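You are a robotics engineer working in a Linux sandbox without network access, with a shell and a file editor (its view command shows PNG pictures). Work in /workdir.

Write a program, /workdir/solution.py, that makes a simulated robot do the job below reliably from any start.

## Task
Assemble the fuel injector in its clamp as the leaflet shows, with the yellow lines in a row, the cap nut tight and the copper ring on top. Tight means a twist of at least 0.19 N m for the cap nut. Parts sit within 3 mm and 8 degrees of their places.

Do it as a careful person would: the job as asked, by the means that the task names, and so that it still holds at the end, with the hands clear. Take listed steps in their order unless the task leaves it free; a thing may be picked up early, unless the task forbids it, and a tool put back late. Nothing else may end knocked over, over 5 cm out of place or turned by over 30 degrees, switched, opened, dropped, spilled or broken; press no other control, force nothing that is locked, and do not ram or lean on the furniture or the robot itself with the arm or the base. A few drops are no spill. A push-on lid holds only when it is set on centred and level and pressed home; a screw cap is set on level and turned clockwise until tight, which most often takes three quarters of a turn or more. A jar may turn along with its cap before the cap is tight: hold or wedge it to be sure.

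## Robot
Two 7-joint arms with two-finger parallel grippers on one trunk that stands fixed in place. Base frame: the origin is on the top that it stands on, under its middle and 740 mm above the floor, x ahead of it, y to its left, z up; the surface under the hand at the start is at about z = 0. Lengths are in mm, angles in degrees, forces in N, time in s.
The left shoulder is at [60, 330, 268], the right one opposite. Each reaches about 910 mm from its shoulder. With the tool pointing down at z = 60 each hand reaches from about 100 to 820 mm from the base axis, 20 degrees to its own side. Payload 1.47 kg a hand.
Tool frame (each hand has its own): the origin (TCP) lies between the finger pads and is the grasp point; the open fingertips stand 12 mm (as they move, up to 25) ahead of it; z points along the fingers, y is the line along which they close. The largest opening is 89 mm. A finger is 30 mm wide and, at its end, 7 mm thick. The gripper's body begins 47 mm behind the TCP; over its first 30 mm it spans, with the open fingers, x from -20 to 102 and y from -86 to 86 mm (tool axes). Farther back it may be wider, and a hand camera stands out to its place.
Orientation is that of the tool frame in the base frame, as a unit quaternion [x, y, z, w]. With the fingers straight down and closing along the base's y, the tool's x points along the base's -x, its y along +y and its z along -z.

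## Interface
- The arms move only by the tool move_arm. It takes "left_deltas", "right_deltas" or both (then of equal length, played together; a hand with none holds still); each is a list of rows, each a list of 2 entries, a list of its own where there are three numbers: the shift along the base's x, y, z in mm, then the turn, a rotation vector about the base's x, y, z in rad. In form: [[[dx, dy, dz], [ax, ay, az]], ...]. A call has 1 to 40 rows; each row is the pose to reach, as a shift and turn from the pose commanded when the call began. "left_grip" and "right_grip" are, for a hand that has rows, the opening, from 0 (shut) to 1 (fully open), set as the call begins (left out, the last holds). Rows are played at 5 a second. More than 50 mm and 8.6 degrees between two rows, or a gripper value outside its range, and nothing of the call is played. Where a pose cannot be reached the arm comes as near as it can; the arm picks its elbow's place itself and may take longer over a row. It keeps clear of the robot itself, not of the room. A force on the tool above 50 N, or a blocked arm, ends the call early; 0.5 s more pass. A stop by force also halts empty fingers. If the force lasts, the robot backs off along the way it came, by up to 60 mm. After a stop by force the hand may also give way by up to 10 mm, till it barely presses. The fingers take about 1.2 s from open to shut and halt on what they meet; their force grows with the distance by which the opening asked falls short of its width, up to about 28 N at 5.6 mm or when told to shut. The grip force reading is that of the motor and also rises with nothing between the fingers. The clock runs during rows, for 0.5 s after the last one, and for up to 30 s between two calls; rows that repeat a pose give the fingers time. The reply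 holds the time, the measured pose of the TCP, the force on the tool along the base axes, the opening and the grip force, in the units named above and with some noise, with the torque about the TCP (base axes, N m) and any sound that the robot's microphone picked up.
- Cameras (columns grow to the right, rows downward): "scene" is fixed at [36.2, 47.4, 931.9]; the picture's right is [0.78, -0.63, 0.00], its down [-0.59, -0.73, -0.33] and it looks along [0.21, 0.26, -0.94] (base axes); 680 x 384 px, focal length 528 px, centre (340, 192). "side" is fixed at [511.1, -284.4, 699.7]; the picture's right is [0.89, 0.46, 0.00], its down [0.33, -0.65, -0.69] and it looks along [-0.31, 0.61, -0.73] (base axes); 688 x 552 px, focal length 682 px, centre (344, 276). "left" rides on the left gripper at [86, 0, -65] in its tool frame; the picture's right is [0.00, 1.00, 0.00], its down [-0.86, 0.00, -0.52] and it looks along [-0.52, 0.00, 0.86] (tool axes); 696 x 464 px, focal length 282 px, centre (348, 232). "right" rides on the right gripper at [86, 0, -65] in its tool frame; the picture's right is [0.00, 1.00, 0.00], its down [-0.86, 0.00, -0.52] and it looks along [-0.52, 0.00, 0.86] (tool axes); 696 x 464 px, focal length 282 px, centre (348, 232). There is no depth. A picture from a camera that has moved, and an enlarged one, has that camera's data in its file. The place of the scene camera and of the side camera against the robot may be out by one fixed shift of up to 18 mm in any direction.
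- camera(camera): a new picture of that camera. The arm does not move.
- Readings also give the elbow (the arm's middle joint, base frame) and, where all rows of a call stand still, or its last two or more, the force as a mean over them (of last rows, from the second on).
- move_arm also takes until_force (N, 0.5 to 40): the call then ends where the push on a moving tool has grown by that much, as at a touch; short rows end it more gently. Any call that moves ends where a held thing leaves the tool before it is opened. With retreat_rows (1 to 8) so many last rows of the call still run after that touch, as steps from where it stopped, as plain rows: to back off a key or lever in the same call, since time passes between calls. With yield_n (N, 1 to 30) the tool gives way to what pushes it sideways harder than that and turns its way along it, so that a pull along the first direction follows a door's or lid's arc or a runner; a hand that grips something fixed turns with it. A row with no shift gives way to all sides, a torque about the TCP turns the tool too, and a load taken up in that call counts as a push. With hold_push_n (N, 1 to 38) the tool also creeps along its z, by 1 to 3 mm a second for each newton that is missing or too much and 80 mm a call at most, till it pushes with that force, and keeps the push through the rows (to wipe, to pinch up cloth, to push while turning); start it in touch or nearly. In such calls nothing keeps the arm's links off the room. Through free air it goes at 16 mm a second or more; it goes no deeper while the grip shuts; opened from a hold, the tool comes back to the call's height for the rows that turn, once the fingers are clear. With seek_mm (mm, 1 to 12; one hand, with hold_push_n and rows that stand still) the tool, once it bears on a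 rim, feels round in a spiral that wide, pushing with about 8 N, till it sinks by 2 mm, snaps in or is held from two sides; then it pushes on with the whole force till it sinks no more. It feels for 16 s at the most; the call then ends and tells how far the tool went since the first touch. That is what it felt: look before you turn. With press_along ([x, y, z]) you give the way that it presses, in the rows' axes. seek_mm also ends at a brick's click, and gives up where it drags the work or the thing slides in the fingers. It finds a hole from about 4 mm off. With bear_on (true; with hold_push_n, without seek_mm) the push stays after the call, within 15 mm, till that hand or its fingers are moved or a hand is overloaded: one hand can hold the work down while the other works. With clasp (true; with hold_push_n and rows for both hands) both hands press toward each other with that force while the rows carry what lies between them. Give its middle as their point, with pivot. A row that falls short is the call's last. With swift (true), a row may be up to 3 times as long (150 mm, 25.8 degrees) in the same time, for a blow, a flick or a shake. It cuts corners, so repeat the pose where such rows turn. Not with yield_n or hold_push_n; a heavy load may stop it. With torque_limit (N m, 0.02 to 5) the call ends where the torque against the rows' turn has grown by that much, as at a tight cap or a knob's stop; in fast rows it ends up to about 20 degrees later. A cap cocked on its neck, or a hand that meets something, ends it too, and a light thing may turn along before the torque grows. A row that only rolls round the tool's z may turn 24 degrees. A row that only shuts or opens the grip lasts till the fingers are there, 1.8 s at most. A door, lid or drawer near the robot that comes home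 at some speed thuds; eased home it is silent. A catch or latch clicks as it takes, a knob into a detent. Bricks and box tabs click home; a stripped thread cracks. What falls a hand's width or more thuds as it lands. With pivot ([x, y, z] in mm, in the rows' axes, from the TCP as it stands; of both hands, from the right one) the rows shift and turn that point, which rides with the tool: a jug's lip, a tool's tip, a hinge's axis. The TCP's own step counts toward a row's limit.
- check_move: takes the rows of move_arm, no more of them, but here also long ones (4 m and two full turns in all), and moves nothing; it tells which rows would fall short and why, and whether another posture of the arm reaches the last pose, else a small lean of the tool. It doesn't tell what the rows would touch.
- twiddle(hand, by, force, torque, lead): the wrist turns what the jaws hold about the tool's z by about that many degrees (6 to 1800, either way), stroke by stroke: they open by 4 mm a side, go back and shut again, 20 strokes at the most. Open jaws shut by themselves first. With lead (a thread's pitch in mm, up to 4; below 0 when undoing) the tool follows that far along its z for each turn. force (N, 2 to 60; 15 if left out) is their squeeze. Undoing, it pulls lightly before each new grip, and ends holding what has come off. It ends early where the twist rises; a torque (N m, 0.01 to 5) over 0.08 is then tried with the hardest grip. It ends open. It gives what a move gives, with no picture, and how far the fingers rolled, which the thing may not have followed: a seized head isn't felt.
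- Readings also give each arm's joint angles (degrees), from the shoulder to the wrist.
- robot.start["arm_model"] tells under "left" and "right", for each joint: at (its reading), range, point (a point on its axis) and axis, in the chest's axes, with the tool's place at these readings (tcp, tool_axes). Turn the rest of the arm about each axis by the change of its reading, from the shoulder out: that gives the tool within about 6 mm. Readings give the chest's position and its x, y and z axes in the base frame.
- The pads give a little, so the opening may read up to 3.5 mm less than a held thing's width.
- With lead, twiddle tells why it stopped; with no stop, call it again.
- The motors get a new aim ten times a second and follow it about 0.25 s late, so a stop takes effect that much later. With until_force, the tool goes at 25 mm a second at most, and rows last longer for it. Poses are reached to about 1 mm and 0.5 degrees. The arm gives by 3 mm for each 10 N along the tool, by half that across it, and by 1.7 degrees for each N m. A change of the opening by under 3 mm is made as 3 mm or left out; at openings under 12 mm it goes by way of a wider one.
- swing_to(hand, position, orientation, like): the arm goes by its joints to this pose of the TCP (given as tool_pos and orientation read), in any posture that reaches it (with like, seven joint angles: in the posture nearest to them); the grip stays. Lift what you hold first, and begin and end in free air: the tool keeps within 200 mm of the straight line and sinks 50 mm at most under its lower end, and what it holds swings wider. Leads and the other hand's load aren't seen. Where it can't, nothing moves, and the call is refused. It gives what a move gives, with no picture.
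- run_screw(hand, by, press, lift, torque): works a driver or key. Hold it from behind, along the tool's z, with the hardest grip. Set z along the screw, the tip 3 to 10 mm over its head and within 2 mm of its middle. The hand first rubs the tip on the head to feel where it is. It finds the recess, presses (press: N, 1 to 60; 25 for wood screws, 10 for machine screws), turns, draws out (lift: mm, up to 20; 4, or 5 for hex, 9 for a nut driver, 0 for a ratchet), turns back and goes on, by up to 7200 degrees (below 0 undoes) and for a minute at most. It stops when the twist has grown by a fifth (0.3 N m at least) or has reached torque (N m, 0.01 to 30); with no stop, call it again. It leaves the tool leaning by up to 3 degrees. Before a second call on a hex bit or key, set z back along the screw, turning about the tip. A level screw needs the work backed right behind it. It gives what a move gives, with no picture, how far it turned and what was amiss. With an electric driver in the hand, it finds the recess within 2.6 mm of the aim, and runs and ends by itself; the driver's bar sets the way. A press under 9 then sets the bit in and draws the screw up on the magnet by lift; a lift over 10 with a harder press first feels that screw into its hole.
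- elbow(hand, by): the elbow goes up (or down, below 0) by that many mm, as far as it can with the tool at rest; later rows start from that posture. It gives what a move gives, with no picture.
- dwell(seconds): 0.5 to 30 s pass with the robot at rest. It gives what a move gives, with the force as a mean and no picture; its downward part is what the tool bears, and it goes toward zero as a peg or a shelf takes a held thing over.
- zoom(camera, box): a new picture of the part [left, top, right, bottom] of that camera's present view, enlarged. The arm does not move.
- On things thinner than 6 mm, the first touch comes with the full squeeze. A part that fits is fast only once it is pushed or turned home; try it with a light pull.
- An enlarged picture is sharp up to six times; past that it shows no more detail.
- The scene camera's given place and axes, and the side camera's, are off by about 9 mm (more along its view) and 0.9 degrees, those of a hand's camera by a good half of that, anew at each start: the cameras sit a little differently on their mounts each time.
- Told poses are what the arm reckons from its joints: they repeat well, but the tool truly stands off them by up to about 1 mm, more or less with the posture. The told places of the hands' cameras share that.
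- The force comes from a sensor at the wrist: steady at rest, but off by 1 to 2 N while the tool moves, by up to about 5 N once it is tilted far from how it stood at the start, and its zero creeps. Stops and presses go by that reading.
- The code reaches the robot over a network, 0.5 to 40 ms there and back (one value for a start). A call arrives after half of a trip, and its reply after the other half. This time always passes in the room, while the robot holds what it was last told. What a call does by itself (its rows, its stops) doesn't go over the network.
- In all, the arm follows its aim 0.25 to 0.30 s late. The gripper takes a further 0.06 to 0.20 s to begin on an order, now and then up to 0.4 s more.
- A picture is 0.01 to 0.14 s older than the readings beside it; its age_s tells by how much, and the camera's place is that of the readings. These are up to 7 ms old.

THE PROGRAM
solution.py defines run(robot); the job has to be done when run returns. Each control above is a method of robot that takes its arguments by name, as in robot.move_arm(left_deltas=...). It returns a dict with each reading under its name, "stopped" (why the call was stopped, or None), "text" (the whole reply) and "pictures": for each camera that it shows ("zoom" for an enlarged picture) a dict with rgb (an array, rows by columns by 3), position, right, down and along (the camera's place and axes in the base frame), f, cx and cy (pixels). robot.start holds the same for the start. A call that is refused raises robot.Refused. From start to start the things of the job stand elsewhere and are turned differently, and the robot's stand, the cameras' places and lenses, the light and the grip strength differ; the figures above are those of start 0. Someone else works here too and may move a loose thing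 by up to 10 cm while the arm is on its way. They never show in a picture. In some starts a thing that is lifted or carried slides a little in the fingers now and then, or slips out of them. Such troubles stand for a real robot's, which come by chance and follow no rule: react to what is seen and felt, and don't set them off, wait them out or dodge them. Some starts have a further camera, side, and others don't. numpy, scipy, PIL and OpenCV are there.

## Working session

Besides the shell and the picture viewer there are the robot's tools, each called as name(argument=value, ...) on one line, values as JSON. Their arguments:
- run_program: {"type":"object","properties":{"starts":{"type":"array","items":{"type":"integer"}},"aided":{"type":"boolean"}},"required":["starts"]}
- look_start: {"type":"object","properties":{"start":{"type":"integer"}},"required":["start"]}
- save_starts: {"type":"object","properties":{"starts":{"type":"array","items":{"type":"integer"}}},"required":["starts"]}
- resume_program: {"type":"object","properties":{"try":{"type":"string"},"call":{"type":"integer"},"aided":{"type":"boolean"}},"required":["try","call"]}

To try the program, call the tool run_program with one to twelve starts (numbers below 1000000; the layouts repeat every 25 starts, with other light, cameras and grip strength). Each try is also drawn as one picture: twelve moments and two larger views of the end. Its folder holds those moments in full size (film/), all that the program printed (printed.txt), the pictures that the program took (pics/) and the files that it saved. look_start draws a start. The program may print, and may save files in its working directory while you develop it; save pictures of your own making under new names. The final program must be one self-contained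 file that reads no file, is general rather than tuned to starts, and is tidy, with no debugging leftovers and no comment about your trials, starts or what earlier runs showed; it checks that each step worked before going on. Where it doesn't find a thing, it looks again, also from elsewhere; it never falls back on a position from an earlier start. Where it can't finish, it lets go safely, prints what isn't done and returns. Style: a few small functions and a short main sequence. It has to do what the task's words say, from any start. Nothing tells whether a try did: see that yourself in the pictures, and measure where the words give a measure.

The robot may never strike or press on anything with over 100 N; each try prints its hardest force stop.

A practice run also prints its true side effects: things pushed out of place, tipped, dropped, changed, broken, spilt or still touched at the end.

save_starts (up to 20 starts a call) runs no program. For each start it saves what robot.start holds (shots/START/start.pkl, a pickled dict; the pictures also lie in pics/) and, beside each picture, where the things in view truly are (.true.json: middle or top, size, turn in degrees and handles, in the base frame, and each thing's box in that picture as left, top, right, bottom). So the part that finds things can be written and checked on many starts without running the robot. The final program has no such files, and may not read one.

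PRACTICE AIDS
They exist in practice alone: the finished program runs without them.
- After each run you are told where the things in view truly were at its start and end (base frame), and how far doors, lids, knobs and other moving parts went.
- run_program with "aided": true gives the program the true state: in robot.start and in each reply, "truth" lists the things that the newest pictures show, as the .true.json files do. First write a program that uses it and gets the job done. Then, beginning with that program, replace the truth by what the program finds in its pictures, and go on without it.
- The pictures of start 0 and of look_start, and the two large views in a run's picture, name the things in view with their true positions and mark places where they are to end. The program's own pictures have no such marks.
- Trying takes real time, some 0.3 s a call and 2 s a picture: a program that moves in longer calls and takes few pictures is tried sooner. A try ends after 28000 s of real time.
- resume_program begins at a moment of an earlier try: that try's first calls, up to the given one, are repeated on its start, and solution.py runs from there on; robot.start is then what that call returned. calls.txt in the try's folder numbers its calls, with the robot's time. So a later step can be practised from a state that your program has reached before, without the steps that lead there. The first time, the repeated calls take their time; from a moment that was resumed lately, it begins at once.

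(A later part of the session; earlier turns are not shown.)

```bash
cd /workdir && cp solution.py final3.py && cat src/a_geom.py src/b_const.py src/c_see.py
```

```text
"""Assembles the fuel injector in its clamp with the left arm.

The hand camera surveys the table and is calibrated on the injector body. Then each part, in the
leaflet's order, is measured from close by, taken, lowered into its seat by feel and checked there.
Lengths are in mm, angles in degrees and forces in N.
"""
from collections import Counter
from contextlib import suppress
from copy import copy
from dataclasses import dataclass
from functools import cache, cached_property, lru_cache
from itertools import groupby, product

import cv2
import numpy as np
from scipy import ndimage
from scipy.optimize import least_squares
from scipy.spatial.transform import Rotation

EX, EY, EZ = np.eye(3)


def unit(v):
    return v / (np.linalg.norm(v, axis=-1, keepdims=True) + 1e-9)


def turn(axis, degrees):
    return Rotation.from_rotvec(np.multiply(axis, degrees), degrees=True).as_matrix()


def heading(v):
    return np.degrees(np.arctan2(v[1], v[0]))


def wrap(degrees):
    return (degrees + 180) % 360 - 180


def frame(position, axes=np.eye(3)):
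    """A pose as a 4 x 4 matrix."""
    pose = np.eye(4)
    pose[:3, :3], pose[:3, 3] = axes, position
    return pose


def carry(pose, points):
    return np.asarray(points) @ pose[:3, :3].T + pose[:3, 3]


def nudged(pose, step):
    """The pose shifted by step[:3] (mm) and turned by step[3:] (degrees), both in the outer axes."""
    return frame(pose[:3, 3] + step[:3], turn(np.asarray(step[3:], float), 1) @ pose[:3, :3])


def raised(pose, height):
    return nudged(pose, [0, 0, height, 0, 0, 0])


def lattice(*spans):
    """All points of a grid with the given (from, to, step) along each axis."""
    axes = [np.linspace(a, b, int(np.ceil(abs(b - a) / step)) + 1) for a, b, step in spans]
    return np.stack(np.meshgrid(*axes, indexing="ij"), -1).reshape(-1, len(spans))


def square(half, step):
    """The points of a level grid about the origin."""
    return lattice((-half, half, step), (-half, half, step), (0, 0, 1))
CAMERA = frame([86, 0, -65], np.array([[0, 1, 0], [-0.8566, 0, -0.516], [-0.516, 0, 0.8566]]).T)
PICTURE, FOCAL = np.array([696, 464]), 282.5
FINGERTIP = 25.0
BODY_TOP = 100.4
COLLAR = 18.4  # the height of the nozzle's
DOWELS = (4.35, 11.93), (4.35, -11.93)
SHIFTS, SHIFTS_AND_YAW, SLIDES_AND_YAW = np.eye(6)[:3], np.eye(6)[[0, 1, 2, 5]], np.eye(6)[[0, 1, 5]]
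MOUNT_TRUST = np.repeat([0.25, 2.0], 3)
UP, DOWN, OUT = (0, 1), (0, -1), (1, 0)
WRIST = 247.0  # from the TCP back to the wrist's bend
TIGHT = 0.25  # N m; the cap nut needs 0.19
SLIP = 20.0  # how far a held part may have slid down in the fingers
MAST_ROOM = 150.0  # kept between the elbow and the robot's mast
EASY_JOINTS = np.array([170, 100, 35, 179, 171, 170, 171])
class Shape:
    """A turned part: its profile of (radius, height) corners, from the foot round the outside to the
    top. Circles (x, y, z, radius, facing) and the corners of a flat outline add further edges."""

    def __init__(self, profile, circles=(), corners=()):
        self.profile = np.array(profile, float)
        self.radius, self.height = self.profile.max(0)
        sides = np.diff(self.profile, axis=0)
        normals = unit(sides[:, ::-1] * [1, -1])
        rims = []
        for (r, z), before, after in zip(self.profile[1:-1], normals, normals[1:]):
            if before[0] * after[1] - before[1] * after[0] > 0.3:
                rims.append(self.circle(0, 0, z, r, before, after))
        rims += [self.circle(*circle, circle[-1]) for circle in circles]
        for a, b in zip(corners, np.roll(corners, 1, 0)):
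            rims.append(np.broadcast_arrays(np.linspace(a, b, 20)[1:-1], unit(b - a), EZ, EZ))
        self.rim = np.concatenate(rims, axis=1)
        self.limb = np.array([(*(start + side * t), side[0] / side[1])
                              for start, side in zip(self.profile, sides) if side[1] > max(2, 2 * abs(side[0]))
                              for t in np.linspace(0.15, 0.85, int(np.clip(side[1] / 1.5, 3, 14)))]).reshape(-1, 3)
        box = lattice(*[(-self.radius, self.radius, 1.3)] * 2, (0, self.height, 1.3))
        self.solid, self.middle = box[self.depth(box) >= 0], self.height / 2 * EZ
        self.flip = frame(2 * self.middle, turn(EX, 180))
        self.reversible = np.allclose(self.profile[:, 0], self.profile[::-1, 0])
        self.core = np.array([turn(EZ, 137 * i) @ [0.6 * self.depth(z * EZ), 0, z]
                              for i, z in enumerate(np.linspace(0.2, 0.8, 16) * self.height)])

    @staticmethod
    def circle(x, y, z, r, *faces):
        a = np.linspace(0, 2 * np.pi, int(12 + 1.5 * r), endpoint=False)
        out = np.stack([np.cos(a), np.sin(a), 0 * a], 1)
        return np.array([[x, y, z] + r * out, np.cross(EZ, out), *(nr * out + nz * EZ for nr, nz in faces)])

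    def above(self, z):
        """The shape without its edges below that height."""
        shape = copy(self)
        shape.rim, shape.limb = self.rim[:, self.rim[0, :, 2] > z], self.limb[self.limb[:, 1] > z]
        return shape

    def bottom(self, pose):
        """The height of its lowest point at that pose."""
        return pose[2, 3] + (self.profile @ [-np.hypot(*pose[2, :2]), pose[2, 2]]).min()

    def tilted(self, tilt):
        """The pose in which it rests with its middle over the origin and its axis so far from upright."""
        pose = frame(0, turn(EY, tilt)) @ frame(-self.middle)
        return raised(pose, -self.bottom(pose))

    def edges(self, eye):
        """Points on the edges seen from each eye (part axes), their directions and whether they show."""
        points, along, face_a, face_b = self.rim
        sight = eye[:, None] - points
        shows = np.maximum((sight * face_a).sum(-1), (sight * face_b).sum(-1)) > 0
        points, along = (np.broadcast_to(a, sight.shape) for a in (points, along))
        r, z, slope = self.limb.T[..., None]
        level = eye[:, None] * [1, 1, 0]
        sine = r / np.maximum(np.linalg.norm(level, axis=-1, keepdims=True), 1e-6)
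        for side in (1, -1):
            out = unit(level) * sine + side * np.cross(EZ, unit(level)) * np.sqrt(np.clip(1 - sine ** 2, 0, 1))
            points = np.concatenate([points, r * out + z * EZ], 1)
            along = np.concatenate([along, EZ + slope * out], 1)
            shows = np.concatenate([shows, sine[..., 0] < 0.7], 1)
        return points, along, shows

    def depth(self, points):
        """How far the points lie within the part's side."""
        return np.interp(points[..., 2] * 0.999, *self.profile.T[::-1], 0, 0) - np.linalg.norm(points[..., :2], axis=-1)

    def hides(self, points, eye):
        """Which of the points the part itself hides from the eye."""
        return (self.depth(points[:, None] + unit(eye - points)[:, None] * np.arange(1, 50, 1.5)[:, None]) > 0.3).any(1)


class View:
    """A picture of a hand camera. All views of that camera share mount, its error on the hand, and
    table, the colour in which it sees the table."""

    def __init__(self, picture, mount, table):
        self.rgb = picture["rgb"]  #DEV
        self.told = frame(picture["position"], np.array([picture[k] for k in ("right", "down", "along")]).T)
        self.lens = np.array([[picture["f"], 0, picture["cx"]], [0, picture["f"], picture["cy"]], [0, 0, 1]])
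        self.mount, self.table = mount, table
        self.tone = cv2.GaussianBlur(np.sqrt(np.float32(picture["rgb"]) + 4), (0, 0), 0.8)
        gx, gy = (cv2.Sobel(self.tone, -1, *d) / 8 for d in ((1, 0), (0, 1)))
        doubled = np.dstack([(gx * gx - gy * gy).sum(-1), 2 * (gx * gy).sum(-1)])
        strength = np.linalg.norm(doubled, axis=-1, keepdims=True)
        self.grain = doubled / (strength + 4 * np.median(strength) + 0.02)
        red, green, blue = np.moveaxis(2 * np.log(self.tone), -1, 0)
        self.colour = np.dstack([red - green, blue - green, green])

    @property
    def pose(self):
        return self.told @ nudged(np.eye(4), self.mount)

    def matrix(self, pose=np.eye(4)):
        return self.lens @ (np.linalg.inv(self.pose) @ pose)[:3]

    def project(self, points, pose=np.eye(4)):
        m = self.matrix(pose)
        q = points @ m[:, :3].T + m[:, 3]
        return q[..., :2] / np.maximum(q[..., 2:], 1) - 0.5

    def scale(self, point):
        """Pixels per mm at that point."""
        return self.lens[0, 0] / max(1.0, (point - self.pose[:3, 3]) @ self.pose[:3, 2])

    def tinted(self, tint):
        """The pixels whose colour differs from the table's by about that tint."""
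        return np.float32(np.linalg.norm(self.colour[..., :2] - self.table[:2] - tint, axis=-1) < 0.15)

    @cached_property
    def bare(self):
        return self.tinted(0) * (self.colour[..., 2] > self.table[2] - 0.8)

    def news(self, earlier):
        """The pixels that show something which an earlier view from the same place does not."""
        now, then, near = self.tone * np.median(earlier.tone / self.tone), earlier.tone, np.ones((3, 3))
        contrast, before = (cv2.morphologyEx(tone, cv2.MORPH_GRADIENT, near).max(-1) for tone in (now, then))
        changed = np.abs(now - then).max(-1) > 0.45 + 0.8 * cv2.dilate(before, near)
        return np.float32(changed & (cv2.GaussianBlur(contrast - before, (0, 0), 5) > 0))

    @lru_cache(maxsize=16)
    def spread(self, sigma):
        near, wide = (cv2.GaussianBlur(self.grain, (0, 0), s) for s in (sigma, 2 * sigma + 3))
        return (near - 0.8 * wide) * np.float32(np.hypot(1, sigma / 1.8))

    def blurred(self, sigma):
        """The directions of the edges, spread over about sigma pixels; even texture cancels out."""
        return self.spread(round(2 * float(np.clip(sigma, 0.5, 12))) / 2)

    def outline(self, shape, pose, shifts=np.zeros((1, 3))):
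        """The shape's edges at the pose, moved by each of the shifts: points, pixels, normals, weights."""
        shifts = shifts @ pose[:3, :3]
        eye = carry(np.linalg.inv(pose), self.pose[:3, 3])
        points, along, shows = shape.edges(eye - shifts)
        points = points + shifts[:, None]
        pixels = self.project(points, pose)
        step = self.project(points + along, pose) - pixels
        return points, pixels, unit(step)[..., ::-1] * [1, -1], shows


def sample(image, pixels):
    """The image's values at the pixels (rows x columns x 2), zero outside it."""
    return cv2.remap(image, np.ascontiguousarray(pixels, np.float32), None, cv2.INTER_LINEAR)


def agreement(grain, normals):
    """Near 1 where the grain is that of a clear edge with this normal, near -1 across it."""
    nx, ny = np.moveaxis(normals, -1, 0)
    return grain[..., 0] * (nx * nx - ny * ny) + grain[..., 1] * 2 * nx * ny


def likeness(shape, pose, shifts, views, blur):
    """For each shift of the pose: how well the edges in the best views follow the shape, less how much
    bare table shows through it."""
    scores, gaps = [], []
    for view in views:
        _, pixels, normals, shows = view.outline(shape, pose, shifts)
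        distance = max(100, view.pose[2, 3] - pose[2, 3] - shifts[0, 2])
        grain = sample(view.blurred(blur * view.lens[0, 0] / distance), pixels)
        scores.append((agreement(grain, normals) * shows).sum(1) / np.maximum(shows.sum(1), 1))
        gaps.append(sample(view.bare, view.project(carry(pose, shape.core) + shifts[:, None])).mean(1))
    return np.sort(scores, axis=0)[-3:].mean(0) - 0.3 * (shape.radius > 5) * np.sort(gaps, axis=0)[-3:].mean(0)


def search(shape, poses, shifts, views, blur, count=1):
    """The best few (score, pose) among the poses moved by each of the shifts, well apart from each other."""
    scores = np.array([np.concatenate([likeness(shape, pose, shifts[i:i + 2000], views, blur)
                                       for i in range(0, len(shifts), 2000)] + [[]]) for pose in poses])
    found = []
    while len(found) < count and (scores > -1).any():
        i, j = np.unravel_index(scores.argmax(), scores.shape)
        found.append((scores[i, j], frame(shifts[j]) @ poses[i]))
        scores[:, np.linalg.norm(shifts - shifts[j], axis=1) < 15] = -1
    return found


def distinct(found, shape):
    """The poses of these (score, pose), the best first, without those that are at the place of a better one."""
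    poses = []
    for _, pose in sorted(found, key=lambda item: -item[0]):
        if all(np.linalg.norm(carry(pose - other, shape.middle)) > 6 for other in poses):
            poses.append(pose)
    return poses


def settle(shape, pose, views, span, yaws=(0,)):
    """The best pose within span mm of the given one, on its level, turned by one of the yaws."""
    poses = [nudged(pose, [0, 0, 0, 0, 0, yaw]) for yaw in yaws]
    return search(shape, poses, square(span, span / 8), views, span / 14)[0][1]


def match_edges(view, shape, pose, reach):
    """Pairs the shape's edge points with the picture's edges within reach (mm) of them."""
    points, pixels, normals, shows = (a[0] for a in view.outline(shape, pose))
    shows = shows & ~shape.hides(points, carry(np.linalg.inv(pose), view.pose[:3, 3]))
    shows &= (pixels > 2).all(1) & (pixels < np.array(view.tone.shape[1::-1]) - 3).all(1)
    scale = view.scale(pose[:3, 3])
    span = max(2.5, reach * scale)
    offsets = np.arange(-np.ceil(span) - 2, np.ceil(span) + 2.1, 0.5)
    line = sample(view.tone, pixels[:, None] + offsets[:, None] * normals[:, None])
    slope = np.linalg.norm(ndimage.gaussian_filter1d(line, 1.5, axis=1, order=1), axis=-1) * 2
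    peak = (slope[:, 1:-1] >= slope[:, :-2]) & (slope[:, 1:-1] >= slope[:, 2:])
    best = (peak * np.sqrt(slope[:, 1:-1]) * np.exp(-(offsets[1:-1] / span) ** 2)).argmax(1) + 1
    a, b, c = (slope[np.arange(len(best)), best + i] for i in (-1, 0, 1))
    offset = offsets[best] + 0.25 * (a - c) / np.minimum(a - 2 * b + c, -1e-6)
    pixels = pixels + offset[:, None] * normals
    weight = np.clip(3 * agreement(sample(view.blurred(1.5), pixels[None])[0], normals) - 0.2, 0, 1)
    return points[shows], pixels[shows], normals[shows] / scale, (weight * (np.abs(offset) < span + 1))[shows]


def softened(errors, scale):
    """Errors far beyond the scale count for little."""
    return np.sign(errors) * scale * np.sqrt(np.log1p((errors / scale) ** 2))


def fit(shape, pose, views, free, reaches=(2, 1, 0.6, 0.4), with_mount=False):
    """Moves the pose along the free steps till the shape's edges lie on those in the views; with_mount
    also moves the camera's mount. Gives the pose and the share of the edges that was found."""
    free, mount = np.array(free, float), views[0].mount
    for reach in reaches:
        pairs = [match_edges(view, shape, pose, reach) for view in views]
        weights = np.concatenate([p[3] for p in pairs])
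        if weights.sum() < 6:
            return pose, 0.0

        def misses(x):
            if with_mount:
                mount[:] = x[len(free):]
            moved = nudged(pose, x[:len(free)] @ free)
            return np.concatenate([((view.project(points, moved) - pixels) * normals).sum(1)
                                   for view, (points, pixels, normals, _) in zip(views, pairs)])

        start = np.r_[np.zeros(len(free)), mount if with_mount else []]
        trust = np.r_[np.full(len(free), 0.01), MOUNT_TRUST][:len(start)]
        x = least_squares(lambda x: np.r_[softened(misses(x) * weights, reach / 4), trust * x], start, max_nfev=12).x
        errors, pose = misses(x), nudged(pose, x[:len(free)] @ free)
    return pose, float(np.mean(weights * (np.abs(errors) < 0.7 * reaches[-1])))


def calibrate(shape, pose, views):
    """Finds the camera's mount and the pose of a shape whose height is known; gives what fit gives."""
    mount, position = views[0].mount, pose[:3, 3]
    poses, shifts = [frame(position, turn(EZ, yaw)) for yaw in range(0, 360, 15)], square(36, 1.8)
    middles = [view.project(search(shape, poses, shifts, [view], 1)[0][1][:3, 3]) for view in views]

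    def misses(x):
        mount[:] = x[2:]
        errors = [(view.project(position + [*x[:2], 0]) - middle) / view.scale(position)
                  for view, middle in zip(views, middles)]
        return np.r_[softened(np.ravel(errors), 3) * 3, MOUNT_TRUST * mount]

    x = least_squares(misses, np.zeros(8)).x
    pose = settle(shape, frame(position + [*x[:2], 0]), views, 3, range(0, 360, 6))
    return fit(shape, pose, views, SLIDES_AND_YAW, with_mount=True)
```

```bash
cd /workdir && cat src/d_hand.py src/e_map.py src/f_parts.py
```

```text
class Trouble(Exception):
    """A step that did not go as planned."""


def tool_axes(side, lean=0.0, roll=0.0):
    """Fingers down with the camera toward the heading side; lean tips them toward the camera, roll across it."""
    return turn(EZ, side) @ turn(EX, roll) @ turn(EY, -lean) * [1, -1, -1]


def between(a, b):
    """The shift and turn that take pose a to pose b."""
    return np.r_[b[:3, 3] - a[:3, 3], Rotation.from_matrix(b[:3, :3] @ a[:3, :3].T).as_rotvec(degrees=True)]


def steps(poses, shift, angle):
    """The poses after the first, with more put in so that no step is longer than shift or angle."""
    out = []
    for a, b in zip(poses, poses[1:]):
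        way = between(a, b)
        n = int(max(np.linalg.norm(way[:3]) / shift, np.linalg.norm(way[3:]) / angle)) + 1
        out += [nudged(a, way * i / n) for i in range(1, n + 1)]
    return out


class Arm:
    """The joints of an arm, in degrees, and where they put its tool."""

    def __init__(self, model, chest):
        self.at, self.axes = np.array(model["at"]), unit(np.array(model["axis"]))
        axes = Rotation.from_matrix(np.transpose(model["tool_axes"])).as_matrix()
        self.hinges, self.tool = np.add(model["point"], chest), frame(np.add(model["tcp"], chest), axes)
        low, high = np.transpose(model["range"])
        self.limits = np.maximum(low + 2, -EASY_JOINTS), np.minimum(high - 2, EASY_JOINTS)

    def posed(self, joints):
        """The tool's pose and the places of the joints."""
        moved, hinges = np.eye(4), []
        for hinge, axes in zip(self.hinges, turn(self.axes, (joints - self.at)[:, None])):
            hinges.append(carry(moved, hinge))
            moved = moved @ frame(hinge - axes @ hinge, axes)
        return moved @ self.tool, np.array(hinges)

    def solve(self, pose, start, weights):
        """Joints that give the pose, stay near the start by these weights and keep the elbow off the mast; or None."""
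        def misses(joints):
            tool, hinges = self.posed(joints)
            crowding = max(0, MAST_ROOM - np.hypot(*hinges[3, :2]))
            return np.r_[between(tool, pose) * [1, 1, 1, 4, 4, 4], 0.2 * crowding, weights * (joints - start)]

        limits = np.minimum(self.limits[0], start - 1), np.maximum(self.limits[1], start + 1)
        best = least_squares(misses, start, bounds=limits, ftol=1e-3, max_nfev=60)
        return best.x if np.abs(best.fun[:6]).max() < 1.5 else None

    def posture(self, pose):
        """Joints that give the pose with the elbow up and, if that will do, the wrist not turned over; or None."""
        swivel = np.clip(heading(carry(pose, -WRIST * EZ) - self.hinges[0]) * self.axes[0, 2], -165, 165)
        for wrists in product((-60, 0, 60), (50, 110), (-120, 0, 120)), product((-150, 150), (-50,), (-120, 0, 120)):
            starts = [np.array([swivel, -30, 0, 150, *wrist]) for wrist in wrists]
            starts.sort(key=lambda start: np.linalg.norm(between(self.posed(start)[0], pose)[3:]))
            for start in starts[:3]:
                joints = self.solve(pose, start, 0.05 * np.eye(7)[2])
                if joints is not None:
                    return joints


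class Hand:
    """One arm: its readings, moves and camera."""

    def __init__(self, robot, name):
        self.robot, self.name, self.reply = robot, name, robot.start
        self.arm = Arm(robot.start["arm_model"][name], robot.start["chest position"])
        self.shoulder, self.mount, self.table = self.arm.hinges[0], np.zeros(6), np.zeros(3)
        self.aim, self.load, self.tried = self.pose, np.zeros((0, 3)), Counter()

    def read(self, what):
        return self.reply[f"{self.name}_{what}"]

    @property
    def pose(self):
        return frame(self.read("tool_pos"), Rotation.from_quat(self.read("orientation")).as_matrix())

    @property
    def width(self):
        return self.read("gripper_width")

    def points(self):
        """Points that fill the hand and what it holds (tool axes)."""
        return np.r_[hand_points(round(self.width)), self.load]

    def around(self, bearing, radius, height, spin=0.0, lean=0.0):
        """A tool pose given about the arm's base; spin turns the camera away from straight outward."""
        position = self.shoulder * [1, 1, 0] + turn(EZ, bearing) @ [radius, 0, height]
        return frame(position, tool_axes(bearing + spin, lean))

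    def polar(self, pose):
        """The arguments of around that give this pose, and its roll."""
        out = pose[:3, 3] - self.shoulder
        side, roll, pitch = Rotation.from_matrix(pose[:3, :3] * [1, -1, -1]).as_euler("ZXY", degrees=True)
        return np.array([heading(out), np.hypot(*out[:2]), pose[2, 3], wrap(side - heading(out)), -pitch, roll])

    def stance(self, pose):
        """What poses that are much alike have in common."""
        return tuple(np.rint(self.polar(pose) / [30, 100, 80, 15, 9, 15]))

    def cramped(self, pose, points):
        """By how many mm the hand's points are too near the arm's own base."""
        return max(0, 78 - np.hypot(*(carry(pose, points) - self.shoulder)[:, :2].T).min())

    def folded(self, pose):
        """Whether the wrist is nearer to the shoulder than the elbow likes."""
        x, y, z = carry(np.linalg.inv(pose), self.shoulder)
        return np.hypot(np.hypot(x, y) - 76, z + WRIST) < 142

    def eased(self, pose, points):
        """The pose, leaned outward about the fingertips by as little as gives the arm room."""
        tips = frame(carry(pose, FINGERTIP * EZ))
        across = unit(np.cross(EZ, tips[:3, 3] - self.shoulder))
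        leaned = [tips @ frame(0, turn(across, lean)) @ np.linalg.inv(tips) @ pose for lean in range(0, 16, 3)]
        return min(leaned, key=lambda pose: self.cramped(pose, points) + 10 * self.folded(raised(pose, -15)))

    def rows(self, poses):
        ways = [between(self.aim, pose) for pose in poses]
        return {f"{self.name}_deltas": [[w[:3].tolist(), np.radians(w[3:]).tolist()] for w in ways]}

    def arrived(self, reply, pose):
        """Takes in the reply to a move; true if the pose was reached."""
        self.reply = reply
        shift, angle = np.linalg.norm(between(self.pose, pose).reshape(2, 3), axis=1)
        reached = not reply["stopped"] and shift < 3 and angle < 2
        held_up = not reply["stopped"] and np.linalg.norm(self.read("contact_force")) > 1.2 * shift + 2
        self.aim = pose if reached or held_up else self.pose
        if "left the tool" in (reply["stopped"] or "") and len(self.load):
            self.load = self.load[:0]
            raise Trouble("it slipped out of the fingers")
        if not reached and not reply["stopped"] and np.abs(self.read("contact_force")).max() < 3: say("   SHORT", self.robot.n, between(self.pose, pose), self.polar(pose).round(), np.round(self.read("joint angles")))  #DEV
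        return reached

    def play(self, poses, **options):
        return self.arrived(self.robot.move_arm(**self.rows(poses), **options), poses[-1])

    def swing(self, poses, joints):
        """Goes to the last pose by the joints or, if that is refused, by rows through them all."""
        position, orientation = poses[-1][:3, 3].tolist(), Rotation.from_matrix(poses[-1][:3, :3]).as_quat().tolist()
        try:
            reply = self.robot.swing_to(hand=self.name, position=position, orientation=orientation, like=list(joints))
        except self.robot.Refused:
            say("   REFUSED", self.robot.n, self.polar(poses[-1]).round(), joints.round(), np.round(self.read("joint angles")))  #DEV
            return self.move(*poses)
        if np.abs(joints - reply[self.name + "_joint angles"])[3:].max() > 8: say("   POSTURE", self.robot.n, joints.round(), reply[self.name + "_joint angles"])  #DEV
        return self.arrived(reply, poses[-1])

    def move(self, *poses, pace=40, **options):
        """Goes straight through the poses; true if it got to the last."""
        way = steps([self.aim, *poses], pace, 8)
        return all(self.play(way[i:i + 20], **options) for i in range(0, len(way), 20))

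    def outward(self, pose):
        """The pose, a little farther from the arm's own base."""
        return frame(18 * unit((pose[:3, 3] - self.shoulder) * [1, 1, 0])) @ pose

    def skirt(self, goal, pace):
        """After a move that fell short, goes to the goal's side by a way farther out; true if it got there."""
        return not self.reply["stopped"] and self.move(self.outward(self.aim), self.outward(goal), pace=pace)

    def lift(self, height, pace):
        """Goes straight up or, if the arm's own base is in the way, a little outward too; true if it got there."""
        goal = raised(self.aim, height)
        return self.move(goal, pace=pace) or self.skirt(goal, pace)

    def follow(self, line):
        """Goes through the postures: by the joints where there is room, and by rows near the arm's own base."""
        poses = [self.arm.posed(joints)[0] for joints in line]
        tight = [self.cramped(pose, self.points()) > 0 or len(line) < 4 for pose in poses]
        for (by_rows, _), run in groupby(range(1, len(line)), lambda i: (tight[i - 1] or tight[i], i // 20)):
            run = list(run)
            way = [poses[i] for i in run]
            if not (self.move(*way) if by_rows else self.swing(way, line[run[-1]])):
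                return False
        return True

    def home_in(self, pose):
        """Takes out what the arm is off a pose that it has just gone to."""
        for _ in range(3):
            miss = between(self.pose, pose)
            if np.linalg.norm(miss[:2]) < 0.35:
                break
            self.play([nudged(self.aim, 0.7 * miss)])

    def park(self, bearing):
        """Takes the hand up over everything and swings it into the open."""
        pose = self.around(bearing, 260, 350)
        self.lift(360 - self.aim[2, 3], 40)
        self.swing([pose], self.arm.posture(pose))

    def grip(self, width):
        if abs(width - self.width) > 2:
            self.play([self.aim], **{f"{self.name}_grip": min(1.0, width / 89)})

    def look(self, point=None, width=0.0):
        """A picture: the whole view, or about width mm around the point."""
        if point is None:
            return View(self.robot.camera(camera=self.name)["pictures"][self.name], self.mount, self.table)
        seen = carry(np.linalg.inv(self.pose @ CAMERA @ nudged(np.eye(4), self.mount)), point)
        half = PICTURE / 2 * np.clip(width * FOCAL / seen[2] / PICTURE[1], 1 / 6, 1)
        middle = np.clip(PICTURE / 2 + FOCAL * seen[:2] / seen[2], half, PICTURE - half)
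        box = np.rint(np.r_[middle - half, middle + half]).astype(int).tolist()
        return View(self.robot.zoom(camera=self.name, box=box)["pictures"]["zoom"], self.mount, self.table)
@cache
def hand_points(width):
    """Points that fill the gripper, its camera and the wrist (tool axes), at that opening."""
    half = width / 2
    blocks = [(-15, 15, half, half + 7, -14, FINGERTIP, 6), (-9, 9, half + 7, half + 15, -35, 17, 8),
              (-15, 15, half + 7, half + 52, -70, -35, 12), (-22, 30, 0, 52, -130, -47, 14),
              (-57, -35, 0, 25, -120, -78, 14), (30, 108, 0, 14, -100, -55, 14), (-40, 40, 0, 28, -290, -110, 30),
              (-25, 25, 45, 45, -290, -140, 30)]
    points = np.concatenate([lattice((x0, x1, step), (y0, y1, step), (z0, z1, step))
                             for x0, x1, y0, y1, z0, z1, step in blocks])
    return np.concatenate([points, points * [1, -1, 1]])


class Relief:
    """The heights of what stands on the table."""
    CELL, CORNER, CELLS = 2.0, np.array([-300.0, -450.0]), (600, 720)
    PLACES = np.moveaxis(np.indices(CELLS), 0, -1) * CELL + CORNER

    def __init__(self, heights=0):
        self.heights, self.grown = np.full(self.CELLS, heights, np.float32), {}

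    def index(self, points):
        cells = np.rint((points[:, :2] - self.CORNER) / self.CELL).astype(int)
        return tuple(np.clip(cells, 0, np.subtract(self.CELLS, 1)).T)

    @classmethod
    def laid_flat(cls, view, image, z):
        """The view's image as it falls on the cells at height z."""
        cell = np.array([[0, cls.CELL, cls.CORNER[0]], [cls.CELL, 0, cls.CORNER[1]], [0, 0, z], [0, 0, 1]])
        ahead = (np.dstack([cls.PLACES, np.full(cls.CELLS, z)]) - view.pose[:3, 3]) @ view.pose[:3, 2] > 0
        return ahead * cv2.warpPerspective(image, view.matrix() @ cell, cls.CELLS[::-1],
                                           flags=cv2.INTER_NEAREST | cv2.WARP_INVERSE_MAP)

    @classmethod
    def carved(cls, views):
        """Free space is wherever some view sees the bare table through it."""
        masks = [cv2.morphologyEx(view.bare, cv2.MORPH_OPEN, np.ones((5, 5))) for view in views]
        solid, heights = np.ones(cls.CELLS, bool), np.zeros(cls.CELLS, np.float32)
        for z in range(4, 100, 8):
            for view, mask in zip(views, masks):
                solid &= cls.laid_flat(view, mask, z) == 0
            heights[solid] = z + 4
        heights += solid * np.minimum(1.4 * cls.CELL * ndimage.distance_transform_edt(solid), 170)
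        bare = ndimage.minimum_filter(heights == 0, 15).astype(np.uint8)
        table = cv2.fillConvexPoly(bare, cv2.convexHull(cv2.findNonZero(bare)), 1)
        wall = (ndimage.distance_transform_edt(table == 0) * cls.CELL > 50) & (cls.PLACES[..., 1] > 650)
        heights[wall] = 1000
        return cls(heights)

    def stand(self, pose, blocks):
        """Adds blocks with rounded corners, given in the pose's axes."""
        places = (self.PLACES - pose[:2, 3]) @ pose[:2, :2]
        for x, y, half_x, half_y, radius, top in blocks:
            covered = (np.maximum(np.abs(places - [x, y]) - [half_x, half_y], 0) ** 2).sum(-1) <= radius ** 2
            np.maximum(self.heights, top * covered, out=self.heights)

    def add(self, points):
        np.maximum.at(self.heights, self.index(points), points[:, 2])

    def widened(self, margin):
        if margin not in self.grown:
            size = 2 * round(margin / self.CELL) + 1
            self.grown[margin] = cv2.dilate(self.heights, cv2.getStructuringElement(cv2.MORPH_ELLIPSE, (size, size)))
        return self.grown[margin]

    def rise(self, points, margin):
        """How far the points must go up to clear all that is within the margin."""
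        return float((self.widened(margin)[self.index(points)] - points[:, 2]).max())


def table_colour(views):
    """The colour that most of the views' greener pixels have."""
    colours = np.concatenate([view.colour[:300:4, ::4].reshape(-1, 3) for view in views])
    colours = colours[colours[:, 2] > np.log(44)]
    greenness = -colours[:, :2].sum(1)
    return np.median(colours[greenness > np.percentile(greenness, 60)], 0)
def rectangle(half_x, half_y, near_z, far_z):
    return np.array([(-half_x, -half_y, near_z), (-half_x, half_y, near_z), (half_x, half_y, far_z),
                     (half_x, -half_y, far_z)], float)


def tube(outer, inner, height):
    return Shape([(0, 0), (outer, 0), (outer, height), (0, height)],
                 [(0, 0, 0, inner, DOWN), (0, 0, height, inner, UP)])


def drilled(z, bore):
    return [(0, 0, z, bore, UP), (-12.7, 0, z, 1.05, UP), *((x, y, z, 2.75, UP) for x, y in DOWELS)]


BODY = Shape([(0, -8), (17.4, -8), (17.4, 0), (0, 0)], drilled(0, 8.45)).above(-1)
HOLDER = Shape([(0, 0)], [(0, 28, 27.5, 4.4, UP), (-50, 28, 21.5, 4.4, UP), (50, 28, 16, 4.5, UP)],
               rectangle(77.8, 51.9, 16, 16))
NUT_GROOVES = Shape([(0, 0)], [(0, 0, z, 21.7, OUT) for z in (34, 38, 48)])
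LEAFLET = Shape([(0, 0)], corners=rectangle(96, 210, 0, 265) + 96 * EX)

# Blocks that stand on the table: x, y, half length, half width, corner radius, top.
CLAMP_BLOCKS = [(0, 0, 0, 0, 19, 100), (0, 0, 49, 58, 0, 10), (1, 0, 25, 36, 0, 37), (-28, 0, 28, 13, 0, 73),
                *((x, 0, 8, 43, 0, 32) for x in (-20, 20)),
                *((x, y, 0, 0, 7, 18) for x in (-39, 39) for y in (-48, 48))]
HOLDER_BLOCKS = [(0, 0, 78, 52, 0, 16), (0, 28, 0, 0, 4, 28), (-50, 28, 0, 0, 4, 23)]
ARM_BLOCKS = [(0, 0, 0, 0, 66, 14), (0, 0, 0, 0, 48, 100)]
LEAFLET_BLOCKS = [(x + 3, 0, 3, 210, 1, 1.37 * (x + 6)) for x in range(0, 192, 6)]

# Colours, as logarithms of red and of blue over green, less those of the table.
STEEL, BRASS, BLUE, COPPER = (0.2, 0.17), (0.33, -0.34), (-0.1, 0.46), (0.66, -0.25)


@dataclass(eq=False)
class Part:
    name: str
    shape: Shape
    colour: tuple
    seat: tuple  # where its foot belongs, from the middle of the body's top
    width: float  # where it is gripped
    free: float  # length above its foot that the fingers leave free
    hidden: float  # length above its foot that does not show once it is in its seat
    sure: float = 0.42  # share of its edges that a close look has to show
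    drop: float = 0.0  # height over its seat at which it is let go
    slack: float = 1.5  # it is in when the hand gets this near to that height
    keyed: bool = False  # its yellow line has to meet the body's
    slot: tuple = None  # where it stands in the parts holder
    perch: float = 0.0  # height of the peg that it may sit on

    def showing(self, pose):
        """As much of its shape as shows where it rests."""
        return self.shape.above(13) if self.slot and pose[2, 2] > 0.99 and 2 < pose[2, 3] < 7 else self.shape

    def tilts(self):
        """The tilts at which it can rest on a level top."""
        return [0] + [105 if self is NOZZLE else 90] * (self not in (DISC, RING)) + [180] * (self in (THRUST, NUT))

    def attitudes(self, step, tilts=None):
        """The ways in which it may rest over the origin: groups of poses, step degrees apart."""
        yaws = [frame(0, turn(EZ, yaw)) for yaw in range(0, 360, step)]
        groups = [[frame(self.perch * EZ)]] * bool(self.perch and not tilts)
        for tilt in tilts or self.tilts():
            turns = np.array_split(yaws, 1 if tilts else 3) if tilt % 180 else [yaws[:None if self is DISC else 1]]
            groups += [list(group @ self.shape.tilted(tilt)) for group in turns]
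        return groups


SLEEVE = Part("spacer sleeve", tube(7.8, 5, 13), BRASS, (0, 0, -56.4), 15.3, 4.5, 12, drop=52.8)
SPRING = Part("spring", tube(7.8, 4.9, 31), BLUE, (0, 0, -43.4), 15.8, 16, 30, 0.27, drop=28.5, slack=6)
THRUST = Part("thrust piece", Shape([(0, 0), (4.2, 0), (4.2, 8), (7.8, 8), (7.6, 19), (0, 19)]),
              STEEL, (0, 0, -20.4), 15.8, 11.5, 18, drop=9.8)
PINS = [Part("dowel pin", Shape([(0, 0), (1.4, 0), (2.5, 2.5), (2.5, 27.5), (1.4, 30), (0, 30)]),
             STEEL, (x, y, -10), 4.8, 14.5, 12, 0.35, slot=(slot, -28, 4.2)) for (x, y), slot in zip(DOWELS, (50, 0))]
DISC = Part("stop disc", Shape([(0, 0), (17.4, 0), (17.4, 12), (0, 12)], drilled(12, 2.55)),
            STEEL, (0, 0, 0), 34.9, 2, 11, slack=4, keyed=True)
NEEDLE = Part("nozzle needle", Shape([(0, 0), (1.4, 0), (2.25, 3), (2.25, 11.6), (4, 11.6), (4, 34), (2.9, 36),
                                      (2.9, 47), (0.45, 52.6), (0, 52.6)]),
              STEEL, (0, 0, 0.4), 8, 23, 13, 0.35, slack=5, slot=(-50, -28, 4.6))
NOZZLE = Part("nozzle", Shape([(0, 0), (17.35, 0), (17.35, COLLAR), (8.9, COLLAR), (8.9, 49),
                               (3.3, 56), (1.2, 60), (0, 60)]),
              STEEL, (0, 0, 12), 17.7, 22, 17, 0.37, slack=3, keyed=True)
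NUT = Part("cap nut", Shape([(0, 0), (21.8, 0), (21.8, 48), (20.7, 60), (0, 60)],
                            [(0, 0, 0, 18.6, DOWN), (0, 0, 60, 9.4, UP)]),
           STEEL, (0, 0, -18.4), 43.4, 15, 30, 0.22, drop=6.4, slack=6)
RING = Part("copper ring", tube(16.4, 9.65, 4), COPPER, (0, 0, 41.6), 32.8, -1.8, 3, drop=3.5, slack=5, perch=16)
PARTS = [SLEEVE, SPRING, THRUST, *PINS, DISC, NEEDLE, NOZZLE, NUT, RING]
```

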